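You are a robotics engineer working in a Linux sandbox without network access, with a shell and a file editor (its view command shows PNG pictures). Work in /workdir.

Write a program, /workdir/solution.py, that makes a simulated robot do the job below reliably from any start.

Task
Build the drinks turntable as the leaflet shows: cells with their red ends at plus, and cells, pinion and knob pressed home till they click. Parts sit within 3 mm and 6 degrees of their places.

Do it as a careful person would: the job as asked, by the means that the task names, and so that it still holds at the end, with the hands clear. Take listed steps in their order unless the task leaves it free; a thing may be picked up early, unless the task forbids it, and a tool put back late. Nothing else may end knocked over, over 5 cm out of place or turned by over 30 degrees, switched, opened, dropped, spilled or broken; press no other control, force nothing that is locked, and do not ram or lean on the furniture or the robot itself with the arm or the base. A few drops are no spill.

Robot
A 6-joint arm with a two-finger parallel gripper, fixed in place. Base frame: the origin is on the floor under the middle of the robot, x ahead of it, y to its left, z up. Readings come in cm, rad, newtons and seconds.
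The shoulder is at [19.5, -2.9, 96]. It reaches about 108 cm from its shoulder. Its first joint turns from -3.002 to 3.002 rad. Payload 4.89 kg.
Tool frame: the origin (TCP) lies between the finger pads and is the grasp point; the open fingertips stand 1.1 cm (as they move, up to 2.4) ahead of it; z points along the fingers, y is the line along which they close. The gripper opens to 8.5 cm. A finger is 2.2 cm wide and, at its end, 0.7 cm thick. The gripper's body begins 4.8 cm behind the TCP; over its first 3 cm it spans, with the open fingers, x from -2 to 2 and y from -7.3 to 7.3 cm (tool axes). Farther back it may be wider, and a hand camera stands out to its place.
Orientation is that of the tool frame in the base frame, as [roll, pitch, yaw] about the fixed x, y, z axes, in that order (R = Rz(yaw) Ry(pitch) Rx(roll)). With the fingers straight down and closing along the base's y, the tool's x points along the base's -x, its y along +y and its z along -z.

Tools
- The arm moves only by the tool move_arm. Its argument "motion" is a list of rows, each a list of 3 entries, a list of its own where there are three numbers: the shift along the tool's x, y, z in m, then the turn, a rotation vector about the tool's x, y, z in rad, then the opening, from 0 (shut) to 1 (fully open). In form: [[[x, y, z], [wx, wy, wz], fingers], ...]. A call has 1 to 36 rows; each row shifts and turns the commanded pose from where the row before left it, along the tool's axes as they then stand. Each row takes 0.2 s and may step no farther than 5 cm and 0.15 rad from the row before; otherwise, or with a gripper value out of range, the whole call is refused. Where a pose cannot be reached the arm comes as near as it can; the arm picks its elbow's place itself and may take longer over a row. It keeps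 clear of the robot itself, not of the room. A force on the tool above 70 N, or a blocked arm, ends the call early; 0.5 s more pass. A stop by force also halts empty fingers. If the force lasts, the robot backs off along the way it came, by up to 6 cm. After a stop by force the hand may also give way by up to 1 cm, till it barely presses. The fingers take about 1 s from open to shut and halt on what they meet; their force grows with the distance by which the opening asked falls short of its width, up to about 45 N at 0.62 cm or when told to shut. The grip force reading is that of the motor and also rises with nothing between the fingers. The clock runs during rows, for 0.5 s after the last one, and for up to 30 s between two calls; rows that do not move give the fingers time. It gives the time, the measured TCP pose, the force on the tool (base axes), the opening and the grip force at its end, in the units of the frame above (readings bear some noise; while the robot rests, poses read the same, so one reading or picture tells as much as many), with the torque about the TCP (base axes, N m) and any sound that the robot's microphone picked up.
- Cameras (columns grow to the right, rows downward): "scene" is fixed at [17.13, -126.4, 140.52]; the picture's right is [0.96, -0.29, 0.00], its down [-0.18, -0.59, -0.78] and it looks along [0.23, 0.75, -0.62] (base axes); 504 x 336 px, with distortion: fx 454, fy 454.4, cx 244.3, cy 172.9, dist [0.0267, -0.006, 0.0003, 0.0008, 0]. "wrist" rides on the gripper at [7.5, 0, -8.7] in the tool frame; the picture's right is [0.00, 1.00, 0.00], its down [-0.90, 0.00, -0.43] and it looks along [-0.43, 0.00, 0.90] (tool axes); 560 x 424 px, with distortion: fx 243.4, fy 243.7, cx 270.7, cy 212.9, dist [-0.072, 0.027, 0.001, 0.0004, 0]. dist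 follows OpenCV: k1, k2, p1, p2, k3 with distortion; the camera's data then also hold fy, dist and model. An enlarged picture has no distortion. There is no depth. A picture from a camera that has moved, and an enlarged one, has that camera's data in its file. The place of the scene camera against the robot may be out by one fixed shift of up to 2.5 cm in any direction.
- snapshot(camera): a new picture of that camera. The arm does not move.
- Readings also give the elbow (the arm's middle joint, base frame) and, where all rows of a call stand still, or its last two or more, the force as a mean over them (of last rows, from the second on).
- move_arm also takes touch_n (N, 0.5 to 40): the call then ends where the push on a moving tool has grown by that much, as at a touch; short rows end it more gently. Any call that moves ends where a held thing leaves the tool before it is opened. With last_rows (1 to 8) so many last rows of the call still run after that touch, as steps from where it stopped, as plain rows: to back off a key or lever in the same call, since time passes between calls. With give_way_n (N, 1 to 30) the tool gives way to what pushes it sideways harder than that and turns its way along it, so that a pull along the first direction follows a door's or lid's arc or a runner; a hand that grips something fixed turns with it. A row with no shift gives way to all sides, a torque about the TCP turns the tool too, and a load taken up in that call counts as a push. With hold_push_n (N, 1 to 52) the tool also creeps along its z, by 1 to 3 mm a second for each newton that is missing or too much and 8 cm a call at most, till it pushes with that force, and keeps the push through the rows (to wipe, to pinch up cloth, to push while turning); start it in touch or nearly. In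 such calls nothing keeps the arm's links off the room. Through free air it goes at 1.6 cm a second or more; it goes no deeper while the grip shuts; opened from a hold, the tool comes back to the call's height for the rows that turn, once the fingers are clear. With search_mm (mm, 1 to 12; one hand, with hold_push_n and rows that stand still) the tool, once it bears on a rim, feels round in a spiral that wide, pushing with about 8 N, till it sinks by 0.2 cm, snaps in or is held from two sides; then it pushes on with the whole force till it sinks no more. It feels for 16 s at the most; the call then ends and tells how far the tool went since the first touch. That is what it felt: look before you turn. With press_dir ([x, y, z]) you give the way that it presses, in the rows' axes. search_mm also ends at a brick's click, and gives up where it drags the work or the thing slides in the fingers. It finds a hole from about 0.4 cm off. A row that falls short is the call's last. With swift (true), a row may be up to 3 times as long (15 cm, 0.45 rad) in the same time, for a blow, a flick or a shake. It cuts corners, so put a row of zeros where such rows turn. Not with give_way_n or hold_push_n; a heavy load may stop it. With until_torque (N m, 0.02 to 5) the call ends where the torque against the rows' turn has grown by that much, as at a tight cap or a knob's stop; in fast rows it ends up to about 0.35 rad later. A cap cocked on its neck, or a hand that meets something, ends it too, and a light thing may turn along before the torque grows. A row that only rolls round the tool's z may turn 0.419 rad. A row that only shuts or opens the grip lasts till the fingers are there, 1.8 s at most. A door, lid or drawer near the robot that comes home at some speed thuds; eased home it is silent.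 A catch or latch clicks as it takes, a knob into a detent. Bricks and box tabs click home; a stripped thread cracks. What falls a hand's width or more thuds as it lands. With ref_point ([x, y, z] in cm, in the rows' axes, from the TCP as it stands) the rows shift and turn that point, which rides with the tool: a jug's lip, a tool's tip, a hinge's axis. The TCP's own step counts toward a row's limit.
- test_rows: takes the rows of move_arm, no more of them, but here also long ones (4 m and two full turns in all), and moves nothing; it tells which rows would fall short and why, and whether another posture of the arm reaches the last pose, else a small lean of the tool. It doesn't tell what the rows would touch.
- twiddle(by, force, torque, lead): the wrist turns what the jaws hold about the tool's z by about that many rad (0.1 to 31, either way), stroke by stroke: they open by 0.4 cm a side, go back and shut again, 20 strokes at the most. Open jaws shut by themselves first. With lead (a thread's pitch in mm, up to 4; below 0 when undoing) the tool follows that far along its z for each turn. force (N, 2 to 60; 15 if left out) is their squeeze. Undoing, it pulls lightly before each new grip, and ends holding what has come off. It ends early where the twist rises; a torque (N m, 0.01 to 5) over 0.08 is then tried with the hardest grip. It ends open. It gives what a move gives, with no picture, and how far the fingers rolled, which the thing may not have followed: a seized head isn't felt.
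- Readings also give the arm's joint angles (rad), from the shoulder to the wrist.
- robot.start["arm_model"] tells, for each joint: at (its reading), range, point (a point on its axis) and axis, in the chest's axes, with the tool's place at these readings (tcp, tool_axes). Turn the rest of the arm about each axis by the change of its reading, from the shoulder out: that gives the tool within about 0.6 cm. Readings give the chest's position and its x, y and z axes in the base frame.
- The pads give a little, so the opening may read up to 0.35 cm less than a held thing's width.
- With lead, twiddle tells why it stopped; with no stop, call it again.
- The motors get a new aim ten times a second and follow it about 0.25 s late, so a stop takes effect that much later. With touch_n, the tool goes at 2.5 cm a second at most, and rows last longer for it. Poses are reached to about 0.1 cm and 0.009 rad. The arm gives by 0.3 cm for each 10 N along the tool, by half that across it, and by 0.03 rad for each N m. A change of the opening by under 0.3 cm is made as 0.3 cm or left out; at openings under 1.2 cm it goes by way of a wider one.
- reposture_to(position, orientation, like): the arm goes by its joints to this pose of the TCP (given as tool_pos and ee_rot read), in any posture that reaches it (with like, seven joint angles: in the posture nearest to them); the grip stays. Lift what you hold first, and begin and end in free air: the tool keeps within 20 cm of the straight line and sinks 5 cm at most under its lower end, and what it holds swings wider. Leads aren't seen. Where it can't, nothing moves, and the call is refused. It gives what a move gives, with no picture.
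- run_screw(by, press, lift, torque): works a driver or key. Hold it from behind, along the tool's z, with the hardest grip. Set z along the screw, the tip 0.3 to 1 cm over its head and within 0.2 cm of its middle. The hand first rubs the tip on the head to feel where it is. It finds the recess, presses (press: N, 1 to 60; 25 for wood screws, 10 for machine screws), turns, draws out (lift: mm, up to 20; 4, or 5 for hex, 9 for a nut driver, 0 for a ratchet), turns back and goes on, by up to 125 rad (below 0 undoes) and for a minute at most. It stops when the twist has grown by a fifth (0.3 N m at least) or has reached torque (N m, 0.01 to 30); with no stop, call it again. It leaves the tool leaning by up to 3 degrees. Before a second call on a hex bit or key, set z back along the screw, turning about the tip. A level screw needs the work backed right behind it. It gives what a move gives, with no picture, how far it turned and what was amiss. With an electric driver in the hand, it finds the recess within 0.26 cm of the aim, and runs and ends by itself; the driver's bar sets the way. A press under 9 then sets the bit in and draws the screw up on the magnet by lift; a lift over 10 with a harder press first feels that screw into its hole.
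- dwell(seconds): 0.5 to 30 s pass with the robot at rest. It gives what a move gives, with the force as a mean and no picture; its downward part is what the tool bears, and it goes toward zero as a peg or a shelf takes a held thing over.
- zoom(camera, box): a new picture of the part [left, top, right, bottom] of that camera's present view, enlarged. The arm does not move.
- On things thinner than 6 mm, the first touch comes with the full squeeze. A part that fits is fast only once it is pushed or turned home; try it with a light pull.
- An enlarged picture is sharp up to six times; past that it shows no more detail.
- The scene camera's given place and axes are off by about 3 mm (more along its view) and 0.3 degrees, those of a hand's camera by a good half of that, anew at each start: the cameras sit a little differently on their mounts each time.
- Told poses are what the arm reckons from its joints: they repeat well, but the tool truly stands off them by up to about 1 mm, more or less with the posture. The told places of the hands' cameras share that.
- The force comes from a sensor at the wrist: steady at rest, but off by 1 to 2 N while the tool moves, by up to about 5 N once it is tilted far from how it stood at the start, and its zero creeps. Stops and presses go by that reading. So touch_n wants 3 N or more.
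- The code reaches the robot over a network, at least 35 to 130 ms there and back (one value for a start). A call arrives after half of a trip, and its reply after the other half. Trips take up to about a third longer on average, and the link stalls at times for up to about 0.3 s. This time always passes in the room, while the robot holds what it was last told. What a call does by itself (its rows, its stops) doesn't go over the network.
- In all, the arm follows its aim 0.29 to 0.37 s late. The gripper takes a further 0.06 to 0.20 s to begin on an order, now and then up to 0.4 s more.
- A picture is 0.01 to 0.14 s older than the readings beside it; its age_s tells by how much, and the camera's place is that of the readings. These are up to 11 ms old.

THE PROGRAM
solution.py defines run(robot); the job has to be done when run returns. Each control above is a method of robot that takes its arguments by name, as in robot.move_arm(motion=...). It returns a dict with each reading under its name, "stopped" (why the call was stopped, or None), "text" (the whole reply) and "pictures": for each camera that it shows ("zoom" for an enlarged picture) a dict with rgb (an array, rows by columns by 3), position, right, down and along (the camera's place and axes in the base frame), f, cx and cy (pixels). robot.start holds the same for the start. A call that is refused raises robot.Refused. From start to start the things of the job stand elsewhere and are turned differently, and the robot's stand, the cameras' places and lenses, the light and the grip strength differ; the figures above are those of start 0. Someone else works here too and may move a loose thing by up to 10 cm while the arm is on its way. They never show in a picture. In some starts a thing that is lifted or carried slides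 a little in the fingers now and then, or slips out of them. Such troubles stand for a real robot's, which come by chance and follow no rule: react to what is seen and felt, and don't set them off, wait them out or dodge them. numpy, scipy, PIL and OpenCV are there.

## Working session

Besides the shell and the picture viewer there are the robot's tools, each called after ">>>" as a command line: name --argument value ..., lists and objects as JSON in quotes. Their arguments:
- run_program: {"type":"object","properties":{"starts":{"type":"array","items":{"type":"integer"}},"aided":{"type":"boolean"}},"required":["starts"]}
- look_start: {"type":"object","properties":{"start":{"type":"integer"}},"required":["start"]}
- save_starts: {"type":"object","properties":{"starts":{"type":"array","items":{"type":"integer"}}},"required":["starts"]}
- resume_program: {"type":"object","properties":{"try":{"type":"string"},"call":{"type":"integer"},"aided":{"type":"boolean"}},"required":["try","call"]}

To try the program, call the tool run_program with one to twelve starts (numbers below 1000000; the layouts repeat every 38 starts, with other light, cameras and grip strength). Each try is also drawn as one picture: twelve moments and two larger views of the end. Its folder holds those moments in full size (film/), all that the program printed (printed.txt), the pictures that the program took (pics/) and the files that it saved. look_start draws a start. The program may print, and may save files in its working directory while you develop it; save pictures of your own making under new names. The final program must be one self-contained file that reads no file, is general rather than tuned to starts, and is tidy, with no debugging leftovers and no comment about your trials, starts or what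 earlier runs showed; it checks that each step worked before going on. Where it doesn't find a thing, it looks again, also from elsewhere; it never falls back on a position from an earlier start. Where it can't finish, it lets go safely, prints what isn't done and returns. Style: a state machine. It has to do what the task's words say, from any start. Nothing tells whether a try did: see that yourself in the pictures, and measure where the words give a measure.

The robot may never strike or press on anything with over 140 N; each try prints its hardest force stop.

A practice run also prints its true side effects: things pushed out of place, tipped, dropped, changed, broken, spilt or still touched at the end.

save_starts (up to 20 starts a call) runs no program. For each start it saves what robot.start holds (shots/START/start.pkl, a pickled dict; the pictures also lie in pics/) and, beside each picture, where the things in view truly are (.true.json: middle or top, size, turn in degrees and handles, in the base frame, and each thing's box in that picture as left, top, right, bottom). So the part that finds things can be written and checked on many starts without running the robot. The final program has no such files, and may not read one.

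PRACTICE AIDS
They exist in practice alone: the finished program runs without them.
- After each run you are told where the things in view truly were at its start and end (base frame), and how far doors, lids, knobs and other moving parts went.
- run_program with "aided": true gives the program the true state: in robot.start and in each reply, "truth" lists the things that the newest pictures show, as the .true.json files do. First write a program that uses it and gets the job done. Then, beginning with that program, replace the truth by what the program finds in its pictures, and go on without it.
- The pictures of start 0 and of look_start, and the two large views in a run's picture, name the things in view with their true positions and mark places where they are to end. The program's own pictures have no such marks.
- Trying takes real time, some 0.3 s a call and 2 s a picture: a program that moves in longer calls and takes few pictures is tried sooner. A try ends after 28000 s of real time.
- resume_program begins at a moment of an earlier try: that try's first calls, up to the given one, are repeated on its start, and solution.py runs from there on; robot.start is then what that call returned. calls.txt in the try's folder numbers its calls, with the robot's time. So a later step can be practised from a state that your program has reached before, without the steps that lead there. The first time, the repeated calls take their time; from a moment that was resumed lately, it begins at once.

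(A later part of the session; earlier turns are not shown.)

```bash
cd /workdir; cat > lib0.py <<'EOF'
import numpy as np, pickle, time
from scipy.spatial.transform import Rotation as Rot
def Rm(rpy): return Rot.from_euler('xyz', rpy).as_matrix()
def down(yaw, tilt=0.0):
    """tool x points to heading yaw; tilt about tool y"""
    x=np.array([np.cos(yaw),np.sin(yaw),0]); z=np.array([0,0,-1.]); y=np.cross(z,x)
    return np.column_stack([x,y,z])@Rot.from_rotvec([0,tilt,0]).as_matrix()
class Arm:
    def __init__(s,robot):
        s.r=robot; s.last=robot.start; s.p=np.array(s.last['tool_pos'],float); s.R=Rm(s.last['ee_rot']); s.g=min(1,s.last['opening']/8.5)
    def rows(s,p,R,g,step=4.0,rstep=0.14,n=None):
        d=np.array(p,float)-s.p; w=Rot.from_matrix(s.R.T@R).as_rotvec()
        n=n or max(1,int(np.ceil(np.linalg.norm(d)/step)),int(np.ceil(np.linalg.norm(w)/rstep)))
        rows=[];Rc=s.R
        for i in range(n):
            rows.append([list(map(float,Rc.T@d/n/100)),list(map(float,w/n)),float(g)])
            Rc=Rc@Rot.from_rotvec(w/n).as_matrix()
        return rows
    def go(s,p,R=None,g=None,step=4.0,**kw):
        R=s.R if R is None else R; g=s.g if g is None else g
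        rows=s.rows(p,R,g,step)
        for i in range(0,len(rows),36):
            s.last=s.r.move_arm(motion=rows[i:i+36],**kw)
            if s.last['stopped']: break
        s.g=g
        if s.last['stopped']:
            s.p=np.array(s.last['tool_pos'],float); s.R=Rm(s.last['ee_rot'])
        else: s.p=np.array(p,float); s.R=R
        return s.last
EOF
cat lib0.py > solution.py; cat >> solution.py <<'EOF'
def run(robot):
    a=Arm(robot)
    print(robot.start.keys())
    z=robot.zoom(camera='scene',box=[330,30,504,270]); print(z['text'],z['pictures'].keys(),z['pictures']['zoom']['rgb'].shape)
    r=a.go([45,-58.7,108],down(np.pi)); print(r['text'],r.keys(),r['pictures'].keys())
    r=a.go([46,-58.7,102],down(np.pi,-0.6)); print(r['text'])
    r=robot.snapshot(camera='wrist'); print(r['text'],r.keys())
    r=a.go([51,-58.7,92],down(np.pi)); print(r['text'])
    r=robot.snapshot(camera='wrist')
    z=robot.zoom(camera='wrist',box=[140,60,420,272]); print(z['text'],{k:(v if k!='rgb' else v.shape) for k,v in z['pictures']['zoom'].items()})
EOF
```

```text
(no output)
```

>>> run_program --starts '[0]' --aided true

```text
start 0: the program ran to its end; ended at 7 s after 7 calls; force stops 0; side effects: none; picture: runs/004_start0/film.png
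truly, at the start (base frame, cm): turntable base middle [50.9, -58.7, 76.4], turned -87.0 degrees; large gear middle [32.5, -43.5, 75.2], turned -51.0 degrees; blue gear middle [28.0, -56.3, 75.0], turned -25.0 degrees; orange roller middle [42.3, -42.7, 75.5], turned 178.0 degrees; orange roller middle [47.8, -42.9, 75.5], turned -2.0 degrees; orange roller middle [53.5, -43.2, 75.5], turned 178.0 degrees; orange roller middle [59.1, -43.4, 75.5], turned 178.0 degrees; turntable platter middle [47.1, -83.2, 75.6], turned 177.0 degrees; brass pinion middle [34.7, -55.2, 75.0], turned -37.0 degrees; speed knob middle [30.2, -63.3, 75.0], turned 110.0 degrees; battery cell middle [41.1, -37.8, 75.2], turned 175.0 degrees; battery cell middle [50.3, -35.5, 75.2], turned 4.0 degrees
truly, at the end (base frame, cm): turntable base middle [50.9, -58.7, 76.4], turned -87.0 degrees; large gear middle [32.5, -43.5, 75.2], turned -51.0 degrees; blue gear middle [28.0, -56.3, 75.0], turned -25.0 degrees; orange roller middle [42.3, -42.7, 75.5], turned 178.0 degrees; orange roller middle [47.8, -42.9, 75.5], turned -2.0 degrees; orange roller middle [53.5, -43.2, 75.5], turned 178.0 degrees; orange roller middle [59.1, -43.4, 75.5], turned 178.0 degrees; turntable platter middle [47.1, -83.2, 75.6], turned 177.0 degrees; brass pinion middle [34.7, -55.2, 75.0], turned -37.0 degrees; speed knob middle [30.2, -63.3, 75.0], turned 110.0 degrees; battery cell middle [41.1, -37.8, 75.2], turned 175.0 degrees; battery cell middle [50.3, -35.5, 75.2], turned 4.0 degrees; parts board middle [50.8, -39.0, 74.3], turned -92.0 degrees; leaflet middle [77.2, -62.1, 87.3], turned -91.0 degrees; carton inner wall middle [41.5, -22.9, 74.1], turned to 0.0 degrees (shut 90.0, open 0.0); carton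 wall top middle [41.5, -20.7, 74.1], turned to 0.0 degrees (shut 90.0, open 0.0)
truly, parts that move: carton inner wall turns from 90 (shut) to 0 (open) degrees: 0 at the start, 0 to 0 on the way, 0 at the end; carton wall top turns from 90 (shut) to 0 (open) degrees: 0 at the start, 0 to 0 on the way, 0 at the end
dict_keys(['stopped', 'text', 'time_s', 'tool_pos', 'ee_rot', 'contact_force', 'wrist_torque', 'opening', 'grip_force', 'joint angles', 'elbow', 'chest position', 'chest axes', 'truth', 'pictures', 'arm_model'])
1.39 times; it has an f, cx and cy of its own dict_keys(['zoom']) (332, 504, 3)
time_s: 2.8
tool_pos: [45.01, -58.68, 108.02]
ee_rot: [3.141, -0.002, -3.14]
contact_force: [0.0, -0.3, 0.0]
wrist_torque: [0.02, -0.02, -0.02]
opening: 8.51
grip_force: 0.0
joint angles: [-1.175, 0.49, 0.0, 1.112, 1.6, 1.573, -1.176]
elbow: [14.39, -18.2, 133.5]
joints allow a turn about the tool's z of: [4.189, -1.745]
chest position: [0.0, -0.01, 96.01]
chest axes: [[1.0, 0.0001, 0.0], [-0.0001, 1.0, 0.0], [0.0, 0.0, 1.0]] dict_keys(['stopped', 'text', 'time_s', 'tool_pos', 'ee_rot', 'contact_force', 'wrist_torque', 'opening', 'grip_force', 'joint angles', 'elbow', "joints allow a turn about the tool's z of", 'chest position', 'chest axes', 'truth', 'pictures']) dict_keys([])
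time_s: 4.5
tool_pos: [45.95, -58.76, 102.05]
ee_rot: [-3.14, 0.595, -3.14]
contact_force: [1.4, 0.2, -0.3]
wrist_torque: [-0.07, 0.12, -0.02]
opening: 8.51
grip_force: 0.1
joint angles: [-1.358, 0.401, 0.0, 1.546, 2.091, 0.99, -1.318]
elbow: [10.19, -16.1, 135.1]
joints allow a turn about the tool's z of: [4.363, -1.745]
chest position: [-0.01, -0.01, 96.01]
chest axes: [[1.0, -0.0001, 0.0], [0.0001, 1.0, 0.0], [0.0, 0.0, 1.0]]
taken dict_keys(['stopped', 'text', 'taken', 'truth', 'pictures'])
time_s: 6.3
tool_pos: [51.03, -58.7, 92.0]
ee_rot: [3.14, 0.002, -3.138]
contact_force: [-0.4, -0.8, 0.2]
wrist_torque: [0.12, -0.05, 0.0]
opening: 8.51
grip_force: 0.1
joint angles: [-1.1, 0.656, 0.0, 1.265, 1.922, 1.569, -1.103]
elbow: [18.41, -22.81, 129.69]
joints allow a turn about the tool's z of: [4.014, -1.92]
chest position: [-0.01, -0.01, 96.01]
chest axes: [[1.0, 0.0001, 0.0], [-0.0001, 1.0, 0.0], [0.0, 0.0, 1.0]]
1.91 times; it has an f, cx and cy of its own {'position': array([ 43.42, -58.75, 100.67]), 'right': array([-0.0047,  1.    ,  0.0012]), 'down': array([0.902 , 0.0037, 0.4317]), 'along': array([ 0.4317,  0.0031, -0.902 ]), 'f': 464.4, 'cx': 261.2, 'cy': 304.5, 'age_s': 0.047, 'rgb': (420, 560, 3)}
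```

```bash
cd /workdir; ls -R runs/004_start0; cat runs/004_start0/calls.txt; cat runs/004_start0/pics/*zoom*.json
```

```text
runs/004_start0:
calls.txt
film
film.png
pics
printed.txt
solution.py

runs/004_start0/film:
00_0s.png
01_0s.png
02_0s.png
03_6s.png
04_6s.png
05_6s.png
06_6s.png
07_6s.png
08_6s.png
09_7s.png
10_7s.png
11_7s.png

runs/004_start0/pics:
000_scene.json
000_scene.png
000_wrist.json
000_wrist.png
001_zoom.json
001_zoom.png
004_wrist.json
004_wrist.png
007_wrist.json
007_wrist.png
008_zoom.json
008_zoom.png
1 0.1 s zoom
2 2.8 s move_arm
3 4.5 s move_arm
4 4.6 s snapshot
5 6.3 s move_arm
6 6.4 s snapshot
7 6.5 s zoom
{"position": [17.13, -126.4, 140.52], "right": [0.9557, -0.2945, 0.0], "down": [-0.1831, -0.5943, -0.7831], "along": [0.2306, 0.7484, -0.6219], "f": 630.0, "cx": 139.4, "cy": 197.4, "age_s": 0.077}{"position": [43.42, -58.75, 100.67], "right": [-0.0047, 1.0, 0.0012], "down": [0.902, 0.0037, 0.4317], "along": [0.4317, 0.0031, -0.902], "f": 464.4, "cx": 261.2, "cy": 304.5, "age_s": 0.047}
```

View /workdir/runs/004_start0/film.png

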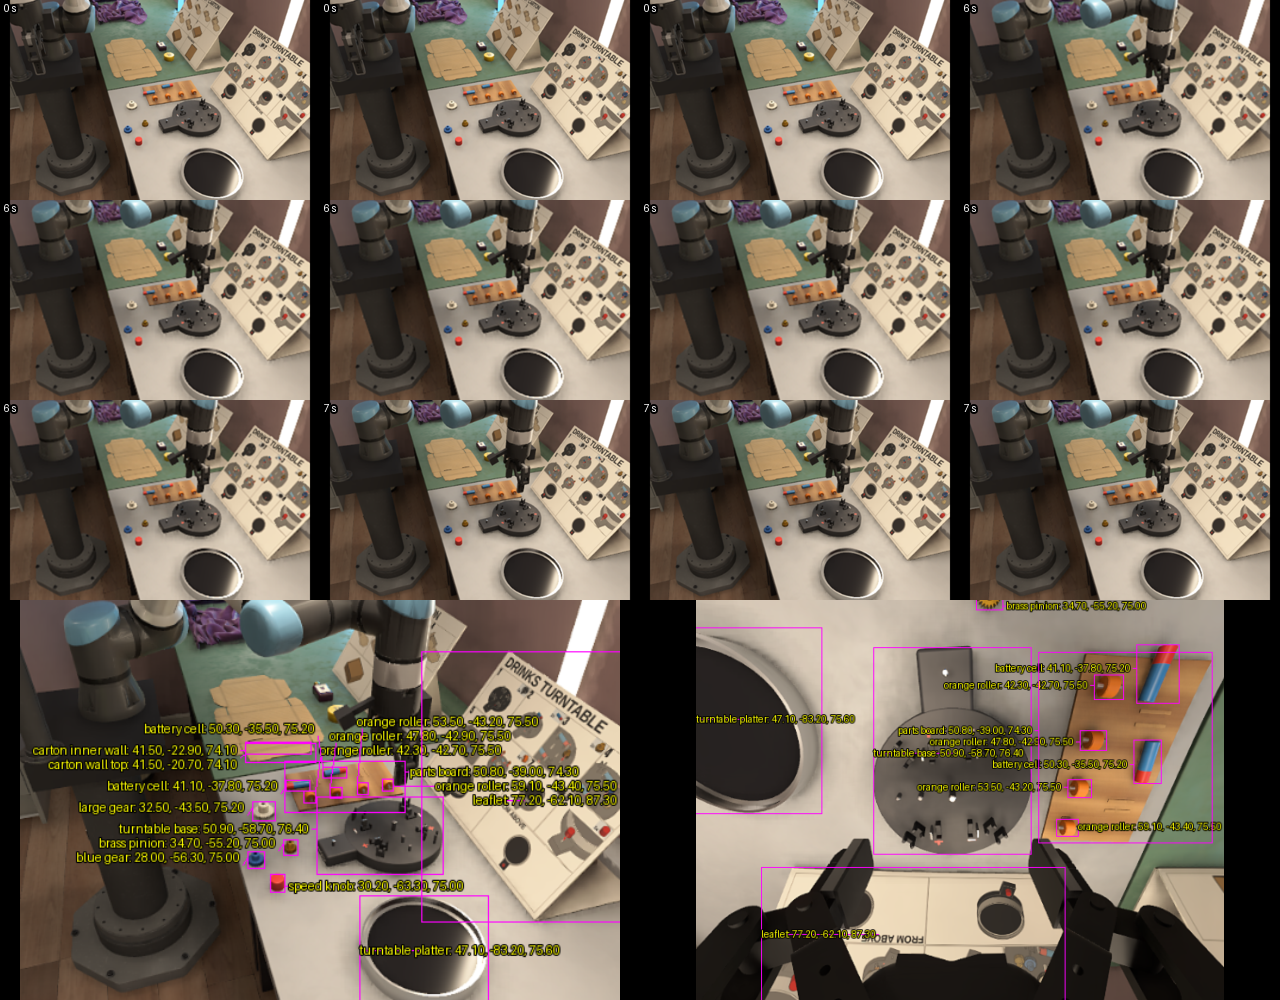

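```bash
cd /workdir; cat >> lib0.py <<'EOF'
def proj(c,P):
    d=np.asarray(P,float)-c['position']; x=d@c['right']/(d@c['along']); y=d@c['down']/(d@c['along'])
    if 'dist' in c:
        k1,k2,p1,p2,k3=c['dist']; r2=x*x+y*y; s=1+k1*r2+k2*r2**2+k3*r2**3
        x,y=x*s+2*p1*x*y+p2*(r2+2*x*x),y*s+p1*(r2+2*y*y)+2*p2*x*y
    return np.stack([c['cx']+c['f']*x,c['cy']+c.get('fy',c['f'])*y],-1)
def zoom_at(robot,c,P,k,cam='wrist'):
    u,v=proj(c,P); H,W=c['rgb'].shape[:2]; w=W/k/2; h=H/k/2
    u=np.clip(u,w,W-w); v=np.clip(v,h,H-h)
    return robot.zoom(camera=cam,box=[float(u-w),float(v-h),float(u+w),float(v+h)])['pictures']['zoom']
EOF
cat lib0.py > solution.py; cat >> solution.py <<'EOF'
import cv2
def run(robot):
    a=Arm(robot)
    r=a.go([45,-58.7,112],down(np.pi))
    r=a.go([56,-62,106],down(np.pi,-0.85)); print(r['text'])
    c=robot.snapshot(camera='wrist')['pictures']['wrist']
    cv2.imwrite('leaf_all.png',c['rgb'][::-1,::-1,::-1])
    Z=[]
    for i in range(4):
        for j in range(4):
            b=[130+j*72,50+i*54,130+j*72+96,50+i*54+72]
            z=robot.zoom(camera='wrist',box=b)['pictures']['zoom']; Z.append(z)
    pickle.dump((c,Z),open('leaf.pkl','wb'))
EOF
```

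```text
(no output)
```

>>> run_program --starts '[0]'

```text
start 0: the program ran to its end; ended at 6 s after 19 calls; force stops 0; side effects: none; picture: runs/005_start0/film.png
truly, at the start (base frame, cm): turntable base middle [50.9, -58.7, 76.4], turned -87.0 degrees; large gear middle [32.5, -43.5, 75.2], turned -51.0 degrees; blue gear middle [28.0, -56.3, 75.0], turned -25.0 degrees; orange roller middle [42.3, -42.7, 75.5], turned 178.0 degrees; orange roller middle [47.8, -42.9, 75.5], turned -2.0 degrees; orange roller middle [53.5, -43.2, 75.5], turned 178.0 degrees; orange roller middle [59.1, -43.4, 75.5], turned 178.0 degrees; turntable platter middle [47.1, -83.2, 75.6], turned 177.0 degrees; brass pinion middle [34.7, -55.2, 75.0], turned -37.0 degrees; speed knob middle [30.2, -63.3, 75.0], turned 110.0 degrees; battery cell middle [41.1, -37.8, 75.2], turned 175.0 degrees; battery cell middle [50.3, -35.5, 75.2], turned 4.0 degrees
truly, at the end (base frame, cm): turntable base middle [50.9, -58.7, 76.4], turned -87.0 degrees; large gear middle [32.5, -43.5, 75.2], turned -51.0 degrees; blue gear middle [28.0, -56.3, 75.0], turned -25.0 degrees; orange roller middle [42.3, -42.7, 75.5], turned 178.0 degrees; orange roller middle [47.8, -42.9, 75.5], turned -2.0 degrees; orange roller middle [53.5, -43.2, 75.5], turned 178.0 degrees; orange roller middle [59.1, -43.4, 75.5], turned 178.0 degrees; turntable platter middle [47.1, -83.2, 75.6], turned 177.0 degrees; brass pinion middle [34.7, -55.2, 75.0], turned -37.0 degrees; speed knob middle [30.2, -63.3, 75.0], turned 110.0 degrees; battery cell middle [41.1, -37.8, 75.2], turned 175.0 degrees; battery cell middle [50.3, -35.5, 75.2], turned 4.0 degrees; leaflet middle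 [77.2, -62.1, 87.3], turned -91.0 degrees; parts board middle [50.8, -39.0, 74.3], turned -92.0 degrees
time_s: 4.9
tool_pos: [55.99, -62.05, 105.99]
ee_rot: [3.135, 0.846, 3.14]
contact_force: [1.7, 0.2, -0.5]
wrist_torque: [-0.08, 0.08, -0.03]
opening: 8.51
grip_force: 0.1
joint angles: [-1.29, 0.546, 0.0, 1.368, 2.211, 0.766, -1.164]
elbow: [12.79, -21.0, 132.3]
joints allow a turn about the tool's z of: [4.189, -1.92]
chest position: [-0.01, -0.01, 96.01]
chest axes: [[1.0, 0.0, -0.0001], [0.0, 1.0, 0.0], [0.0001, 0.0, 1.0]]
```

```bash
cd /workdir; ls runs/005_start0; cat > stitch.py <<'EOF'
import pickle,numpy as np,cv2,sys
def stitch(c,Z,k=5.0):
    f=c['f']*k; W=int(560*k);H=int(424*k); out=np.zeros((H,W,3),np.uint8)
    for z in Z:
        s=f/z['f']; M=np.array([[s,0,c['cx']*k-s*z['cx']],[0,s,c['cy']*k-s*z['cy']]])
        w=cv2.warpAffine(z['rgb'],M,(W,H),flags=cv2.INTER_CUBIC); m=cv2.warpAffine(np.ones(z['rgb'].shape[:2],np.uint8)*255,M,(W,H))>250
        m=cv2.erode(m.astype(np.uint8),np.ones((5,5)))>0
        out[m]=w[m]
    ys,xs=np.nonzero(out.any(2)); return out[ys.min():ys.max(),xs.min():xs.max()]
if __name__=='__main__':
    c,Z=pickle.load(open(sys.argv[1],'rb'))
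    cv2.imwrite('tmp/leaf.png',stitch(c,Z)[::-1,::-1,::-1])
EOF
python3 stitch.py runs/005_start0/leaf.pkl
```

```text
calls.txt
film
film.png
leaf.pkl
leaf_all.png
pics
printed.txt
solution.py
```

View /workdir/tmp/leaf.png

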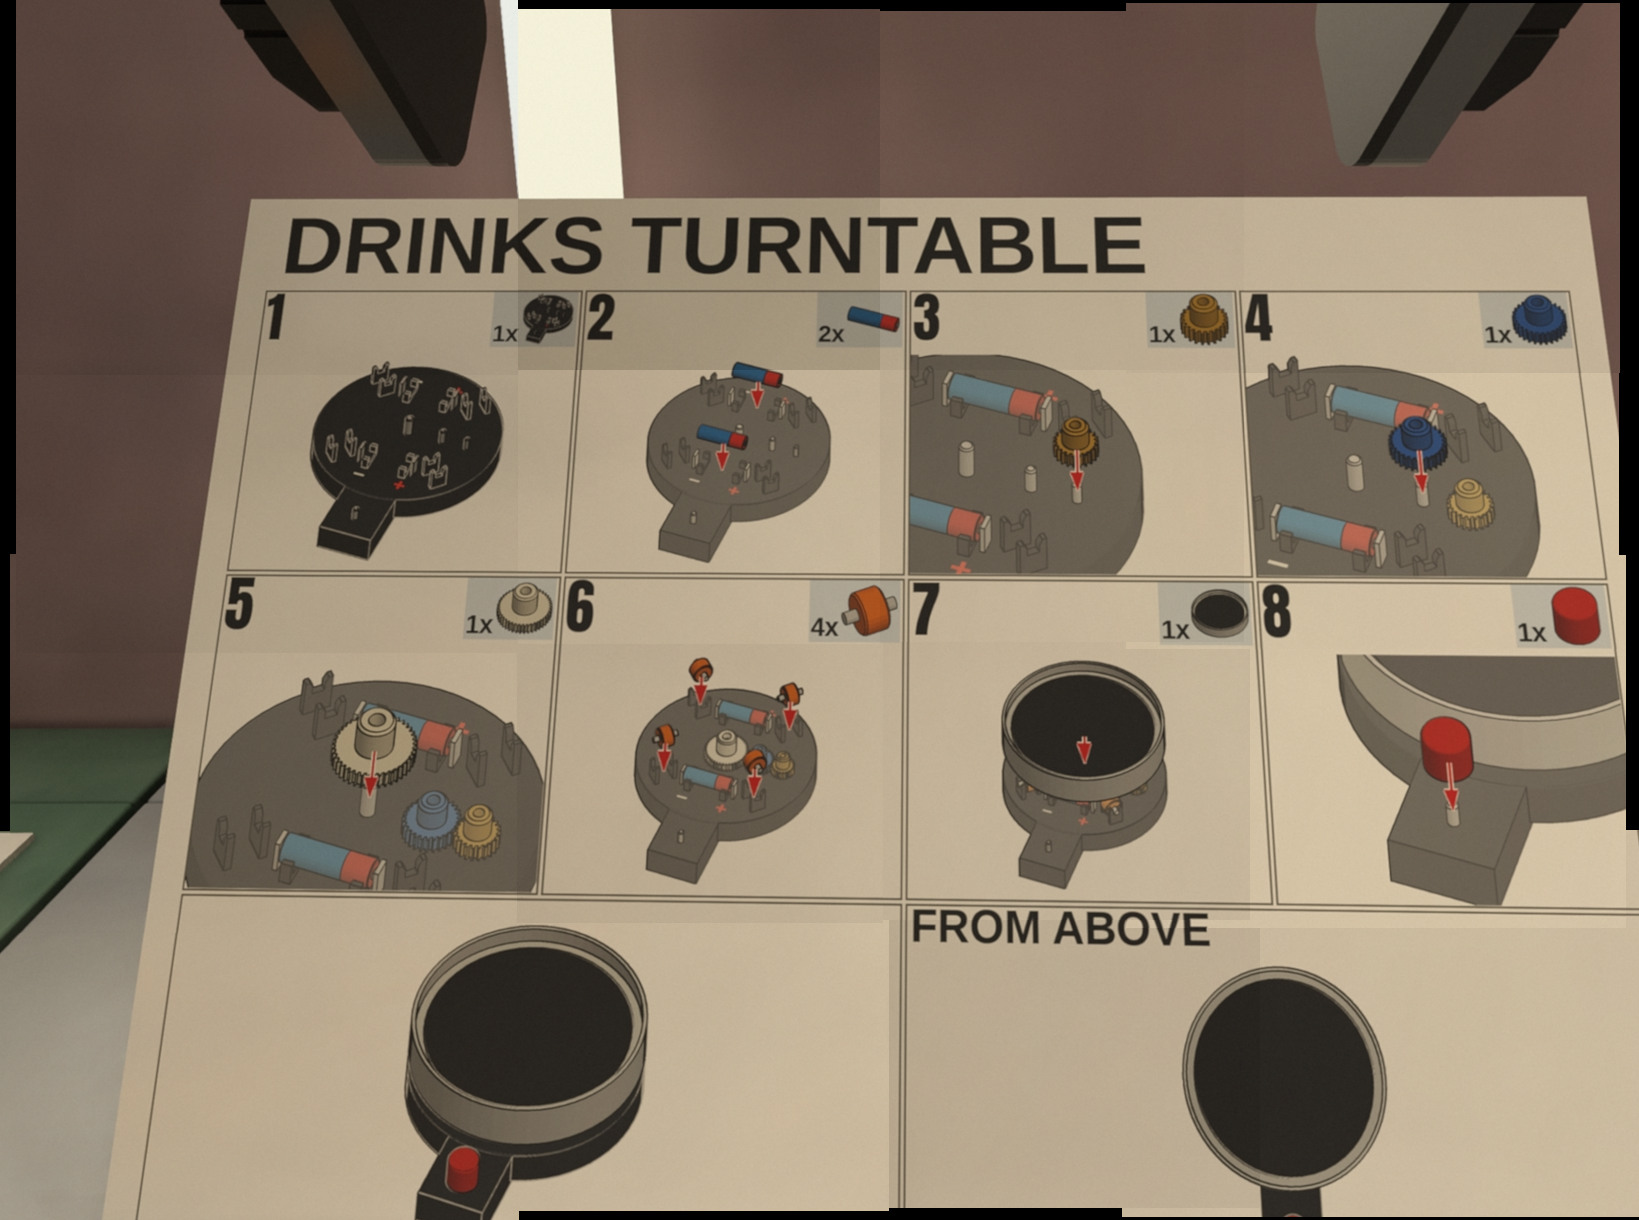

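```bash
cd /workdir; python3 -c "
import json,collections
S=collections.defaultdict(set)
for i in range(38):
    for c in ('scene','wrist'):
        for t in json.load(open(f'shots/{i}/pics/000_{c}.true.json'))['things']:
            S[t['name']].add((tuple(t['size']),))
for k,v in S.items(): print(k,v)
"
cat >> lib0.py <<'EOF'
CAM=np.array([7.5,0,-8.7])
def cam_pose(target,yaw,elev,dist,off=0.0):
    """camera at dist from target, seeing it from heading yaw, elev rad from vertical; target lies off rad from the tool z axis"""
    u=np.array([np.cos(yaw)*np.sin(elev),np.sin(yaw)*np.sin(elev),np.cos(elev)])
    C=np.array(target)+dist*u
    R=down(yaw,-(elev-off))
    return C-R@CAM,R
def tiles(robot,c,P,k,nx,ny):
    u,v=proj(c,P); w=560/k; h=424/k; Z=[]
    for i in range(ny):
        for j in range(nx):
            uu=np.clip(u+(j-(nx-1)/2)*w*0.9,w/2,560-w/2); vv=np.clip(v+(i-(ny-1)/2)*h*0.9,h/2,424-h/2)
            Z.append(robot.zoom(camera='wrist',box=[float(uu-w/2),float(vv-h/2),float(uu+w/2),float(vv+h/2)])['pictures']['zoom'])
    return Z
EOF
cat lib0.py > solution.py; cat >> solution.py <<'EOF'
import cv2
def run(robot):
    a=Arm(robot)
    r=a.go([45,-58.7,105],down(np.pi))
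    B=np.array([52.5,-58.6,77.0])
    out=[]
    for yaw,elev,dist,off in [(np.pi,0.0,22,0.2),(np.pi,0.75,24,0.3),(np.pi/2,0.75,24,0.3),(np.pi*1.5,0.75,24,0.3)]:
        p,R=cam_pose(B,yaw,elev,dist,off)
        a.go([a.p[0],a.p[1],100]); a.go([p[0],p[1],100],R)
        r=a.go(p,R); print(p,r['tool_pos'],r['stopped'])
        c=robot.snapshot(camera='wrist')['pictures']['wrist']
        out.append((c,tiles(robot,c,B,4.5,2,3)))
    pickle.dump(out,open('base.pkl','wb'))
EOF
```

```text
Traceback (most recent call last):
  File "<string>", line 7, in <module>
    S[t['name']].add((tuple(t['size']),))
                            ~^^^^^^^^
KeyError: 'size'
```

>>> run_program --starts '[0]'

```text
start 0: the program ran to its end; ended at 29 s after 41 calls; force stops 0; side effects: none; picture: runs/006_start0/film.png
truly, at the start (base frame, cm): turntable base middle [50.9, -58.7, 76.4], turned -87.0 degrees; large gear middle [32.5, -43.5, 75.2], turned -51.0 degrees; blue gear middle [28.0, -56.3, 75.0], turned -25.0 degrees; orange roller middle [42.3, -42.7, 75.5], turned 178.0 degrees; orange roller middle [47.8, -42.9, 75.5], turned -2.0 degrees; orange roller middle [53.5, -43.2, 75.5], turned 178.0 degrees; orange roller middle [59.1, -43.4, 75.5], turned 178.0 degrees; turntable platter middle [47.1, -83.2, 75.6], turned 177.0 degrees; brass pinion middle [34.7, -55.2, 75.0], turned -37.0 degrees; speed knob middle [30.2, -63.3, 75.0], turned 110.0 degrees; battery cell middle [41.1, -37.8, 75.2], turned 175.0 degrees; battery cell middle [50.3, -35.5, 75.2], turned 4.0 degrees
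truly, at the end (base frame, cm): turntable base middle [50.9, -58.7, 76.4], turned -87.0 degrees; large gear middle [32.5, -43.5, 75.2], turned -51.0 degrees; blue gear middle [28.0, -56.3, 75.0], turned -25.0 degrees; orange roller middle [42.3, -42.7, 75.5], turned 178.0 degrees; orange roller middle [47.8, -42.9, 75.5], turned -2.0 degrees; orange roller middle [53.5, -43.2, 75.5], turned 178.0 degrees; orange roller middle [59.1, -43.4, 75.5], turned 178.0 degrees; turntable platter middle [47.1, -83.2, 75.6], turned 177.0 degrees; brass pinion middle [34.7, -55.2, 75.0], turned -37.0 degrees; speed knob middle [30.2, -63.3, 75.0], turned 110.0 degrees; battery cell middle [41.1, -37.8, 75.2], turned 175.0 degrees; battery cell middle [50.3, -35.5, 75.2], turned 4.0 degrees; leaflet middle [77.2, -62.1, 87.3], turned -91.0 degrees; parts board middle [50.8, -39.0, 74.3], turned -92.0 degrees
truly, parts that move: carton inner wall turns from 90 (shut) to 0 (open) degrees: 0 at the start, 0 to 0 on the way, 0 at the end; carton right front ear turns from 90 (shut) to 0 (open) degrees: 0 at the start, 0 to 0 on the way, 0 at the end; carton wall top turns from 90 (shut) to 0 (open) degrees: 0 at the start, 0 to 0 on the way, 0 at the end
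[ 58.12207616 -58.6         88.98340079] [58.14, -58.63, 89.01] None
[ 46.67822317 -58.6         89.98888457] [46.65, -58.53, 90.02] None
[ 52.5        -52.77822317  89.98888457] [52.48, -52.85, 90.05] None
[ 52.5        -64.42177683  89.98888457] [52.35, -63.75, 89.95] None
```

```bash
cd /workdir; python3 -c "
import json,collections
S=collections.defaultdict(set)
for i in range(38):
    for c in ('scene','wrist'):
        for t in json.load(open(f'shots/{i}/pics/000_{c}.true.json'))['things']:
            S[t['name']].add((tuple(t.get('size',[])),))
for k,v in S.items(): print(k,v)
"
python3 -c "
import pickle,cv2
from stitch import stitch
for i,(c,Z) in enumerate(pickle.load(open('runs/006_start0/base.pkl','rb'))):
    im=stitch(c,Z,5.0)[::-1,::-1,::-1]; im=(255*(im/255.)**0.7).astype('uint8'); cv2.imwrite(f'tmp/b{i}.png',im)
"
```

```text
turntable base {((18.0, 23.2, 4.9),)}
large gear {((4.1, 4.1, 2.5),)}
blue gear {((2.7, 2.7, 2.0),)}
orange roller {((2.1, 2.1, 2.6),)}
turntable platter {((18.0, 18.0, 3.2),)}
brass pinion {((2.1, 2.1, 2.0),)}
speed knob {((2.4, 2.4, 2.0),)}
battery cell {((5.0, 1.4, 1.5),)}
carton left front ear {((),)}
carton inner wall {((),)}
carton wall top {((),)}
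carton front wall {((),)}
snow screen {((8.9, 11.3, 2.2),)}
brass bearing {((1.9, 3.2, 1.6),)}
snow drawer {((8.8, 10.8, 5.2),)}
parts board {((13.0, 22.5, 0.7),)}
leaflet {((42.0, 19.3, 26.5),)}
yellow tin {((5.3, 5.3, 2.6),)}
purple flask {((4.2, 8.7, 2.6),)}
carton right side {((),)}
carton right back ear {((),)}
carton right front ear {((),)}
carton {((16.3, 14.8, 0.3),)}
carton left side {((),)}
carton back wall {((),)}
```

View /workdir/tmp/b0.png

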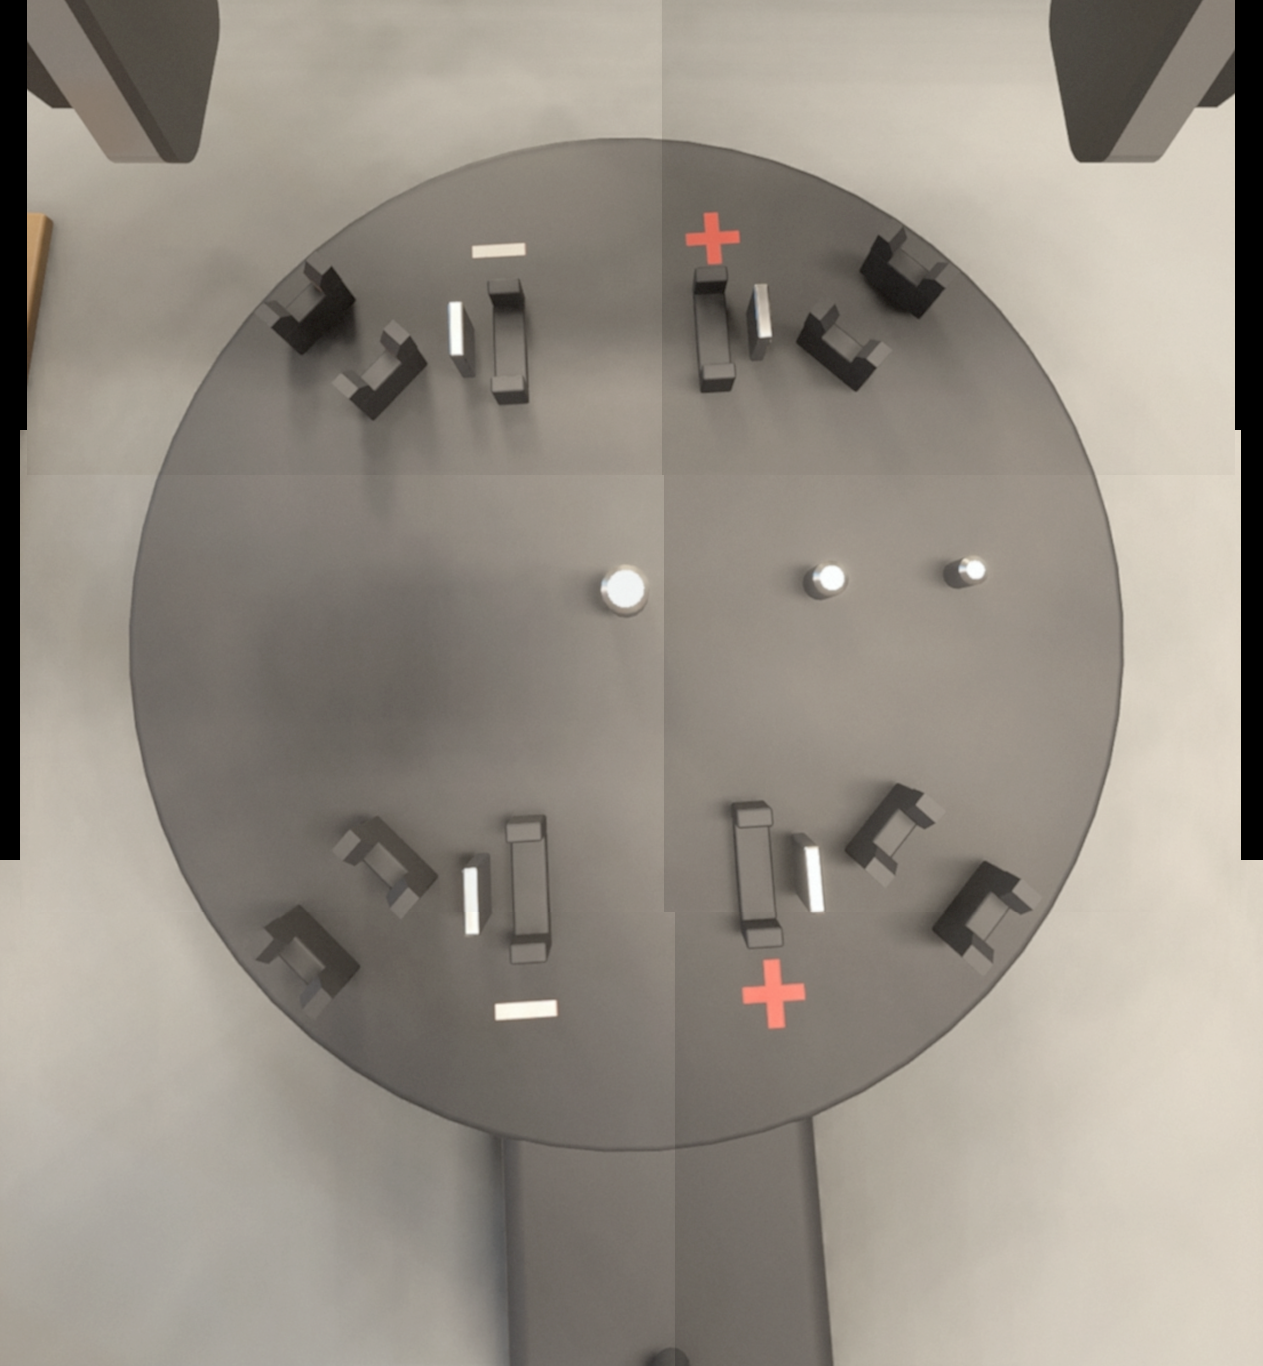

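View /workdir/tmp/b1.png

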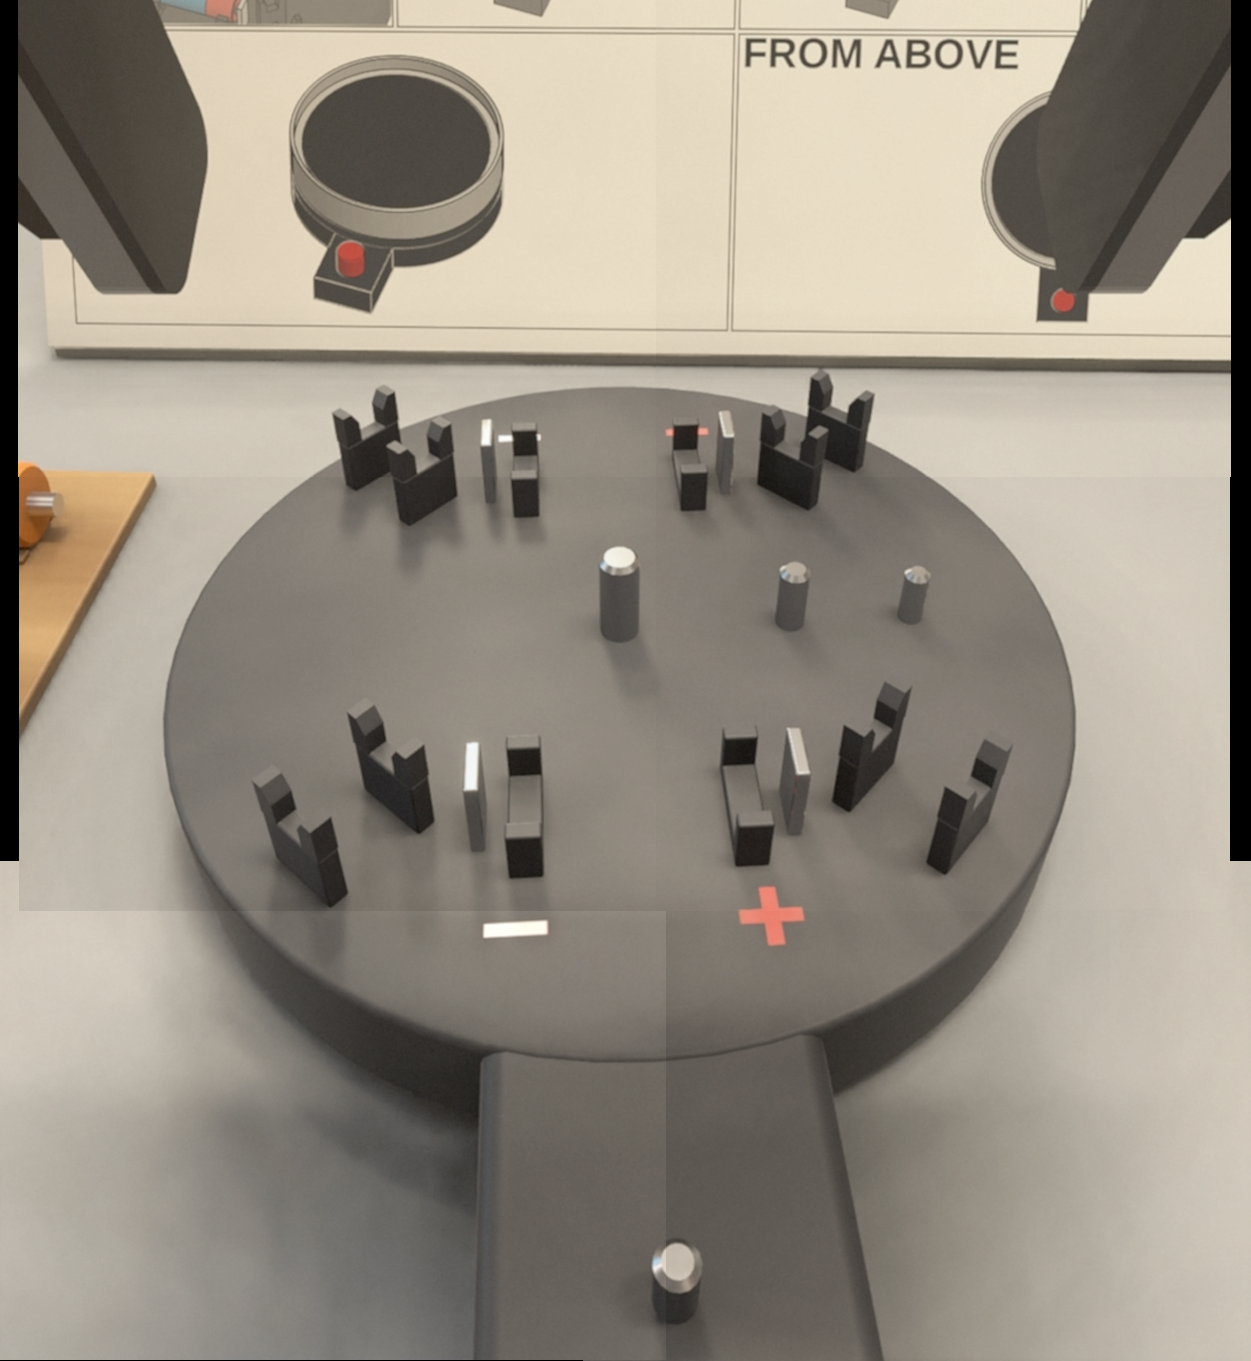

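View /workdir/tmp/b2.png

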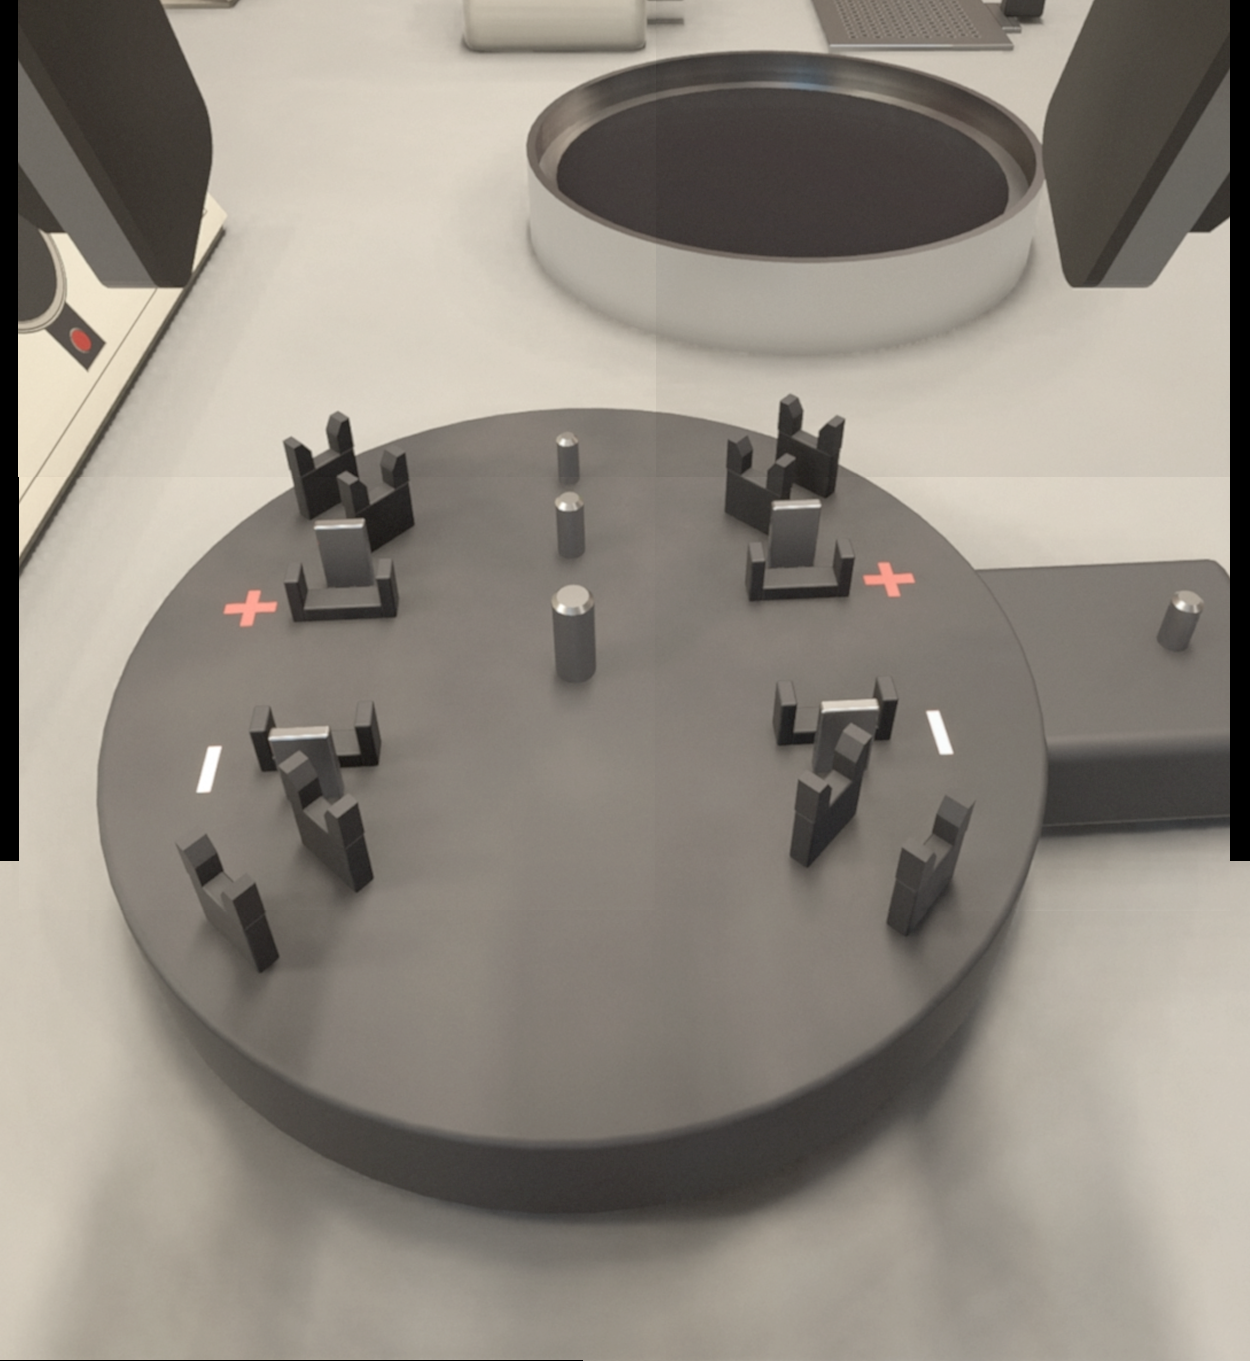

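```bash
cd /workdir; cat lib0.py > solution.py; cat >> solution.py <<'EOF'
import cv2
def run(robot):
    a=Arm(robot)
    r=a.go([40,-58.7,105],down(np.pi))
    out={}
    def view(name,B,yaw,elev,dist,off,pts,k=6):
        p,R=cam_pose(B,yaw,elev,dist,off)
        a.go([a.p[0],a.p[1],max(a.p[2],92)]); a.go([p[0],p[1],92],R)
        r=a.go(p,R); print(p,r['tool_pos'],r['stopped'])
        c=robot.snapshot(camera='wrist')['pictures']['wrist']
        out[name]=(c,[zoom_at(robot,c,P,k) for P in pts])
    G=[[32.5,-43.5,75.2],[28,-56.3,75],[34.7,-55.2,75],[30.2,-63.3,75]]
    for i,g in enumerate(G):
        view(f'top{i}',g,np.pi,0.05,16,0.45,[g])
        view(f'side{i}',g,np.pi,1.05,18,0.45,[g])
    view('rtop',[47.8,-42.9,75.5],np.pi,0.0,16,0.4,[[47.8,-42.9,75.5],[50.3,-35.5,75.2]])
    view('rside',[42.3,-42.7,75.5],np.pi,1.05,18,0.4,[[42.3,-42.7,75.5],[41.1,-37.8,75.2]])
    view('rside2',[47.8,-42.9,75.5],np.pi/2,1.0,19,0.4,[[47.8,-42.9,75.5],[50.3,-35.5,75.2]])
    view('board',[50.8,-39,74.5],np.pi,0.0,25,0.2,[[50.8,-39,74.5]],1.8)
    view('plat',[47.1,-83.2,76],np.pi,0.0,25,0.2,[[47.1,-83.2,76]],2)
    view('plat2',[47.1,-83.2,76],np.pi,1.0,28,0.3,[[47.1,-83.2,76],[39,-83.2,76]],2.5)
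    pickle.dump(out,open('parts.pkl','wb'))
EOF
```

```text
(no output)
```

>>> run_program --starts '[0]'

```text
start 0: the program ran to its end; ended at 75 s after 75 calls; force stops 0; side effects: none; picture: runs/007_start0/film.png
truly, at the start (base frame, cm): turntable base middle [50.9, -58.7, 76.4], turned -87.0 degrees; large gear middle [32.5, -43.5, 75.2], turned -51.0 degrees; blue gear middle [28.0, -56.3, 75.0], turned -25.0 degrees; orange roller middle [42.3, -42.7, 75.5], turned 178.0 degrees; orange roller middle [47.8, -42.9, 75.5], turned -2.0 degrees; orange roller middle [53.5, -43.2, 75.5], turned 178.0 degrees; orange roller middle [59.1, -43.4, 75.5], turned 178.0 degrees; turntable platter middle [47.1, -83.2, 75.6], turned 177.0 degrees; brass pinion middle [34.7, -55.2, 75.0], turned -37.0 degrees; speed knob middle [30.2, -63.3, 75.0], turned 110.0 degrees; battery cell middle [41.1, -37.8, 75.2], turned 175.0 degrees; battery cell middle [50.3, -35.5, 75.2], turned 4.0 degrees
truly, at the end (base frame, cm): turntable base middle [50.9, -58.7, 76.4], turned -87.0 degrees; blue gear middle [28.0, -56.3, 75.0], turned -25.0 degrees; orange roller middle [47.8, -42.9, 75.5], turned -2.0 degrees; orange roller middle [53.5, -43.2, 75.5], turned 178.0 degrees; orange roller middle [59.1, -43.4, 75.5], turned 178.0 degrees; turntable platter middle [47.1, -83.2, 75.6], turned 177.0 degrees; brass pinion middle [34.7, -55.2, 75.0], turned -37.0 degrees; speed knob middle [30.2, -63.3, 75.0], turned 110.0 degrees; battery cell middle [41.1, -37.8, 75.2], turned 175.0 degrees; battery cell middle [50.3, -35.5, 75.2], turned 4.0 degrees; snow screen middle [37.2, -105.5, 75.1], turned -90.0 degrees; snow drawer middle [55.0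, -105.5, 76.6], turned -90.0 degrees; parts board middle [50.8, -39.0, 74.3], turned -92.0 degrees; leaflet middle [77.2, -62.1, 87.3], turned -91.0 degrees
truly, parts that move: carton inner wall turns from 90 (shut) to 0 (open) degrees: 0 at the start, 0 to 0 on the way, 0 at the end; carton wall top turns from 90 (shut) to 0 (open) degrees: 0 at the start, 0 to 0 on the way, 0 at the end; carton left front ear turns from 90 (shut) to 0 (open) degrees: 0 at the start, 0 to 0 on the way, 0 at the end; carton front wall turns from 90 (shut) to 0 (open) degrees: -0 at the start, -0 to -0 on the way, -0 at the end; carton right front ear turns from 90 (shut) to 0 (open) degrees: 0 at the start, 0 to 0 on the way, 0 at the end
[ 35.22035117 -43.5         80.24613595] [35.24, -43.49, 80.17] None
[ 27.98878857 -43.5         81.21067756] [28.01, -43.51, 81.17] None
[ 30.72035117 -56.3         80.04613595] [30.71, -56.3, 80.01] None
[ 23.48878857 -56.3         81.01067756] [23.47, -56.29, 81.01] None
[ 37.42035117 -55.2         80.04613595] [37.4, -55.2, 79.98] None
[ 30.18878857 -55.2         81.01067756] [30.2, -55.21, 80.99] None
[ 32.92035117 -63.3         80.04613595] [32.96, -63.25, 79.96] None
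[ 25.68878857 -63.3         81.01067756] [25.74, -63.28, 80.96] None
[ 51.32001788 -42.9         80.56613178] [51.36, -42.88, 80.46] None
[ 37.92213216 -42.7         82.06924786] [37.97, -42.68, 81.96] None
[ 47.8        -38.01445792  82.82014251] [47.86, -38.06, 82.69] None
[ 56.42207616 -39.          89.48340079] [56.5, -38.93, 89.37] None
[ 52.72207616 -83.2         90.98340079] [53.6, -73.2, 90.8] None
[ 34.87982271 -83.2         89.30597019] [35.77, -73.24, 89.17] None
```

```bash
cd /workdir; python3 -c "
import pickle,cv2,numpy as np
o=pickle.load(open('runs/007_start0/parts.pkl','rb'))
def g(n,i=0,crop=True):
    im=o[n][1][i]['rgb'][::-1,::-1,::-1]; im=cv2.resize(im,(560,424))
    return im[:,70:490] if crop else im
cv2.imwrite('tmp/p0.png',np.vstack([np.hstack([g(f'top{i}') for i in range(4)]),np.hstack([g(f'side{i}') for i in range(4)])]))
cv2.imwrite('tmp/p1.png',np.vstack([np.hstack([g(n,i,False) for n in ('rtop','rside','rside2')]) for i in (0,1)]+[np.hstack([g('board',0,False),g('plat',0,False),g('plat2',0,False)])]))
"
```

```text
(no output)
```

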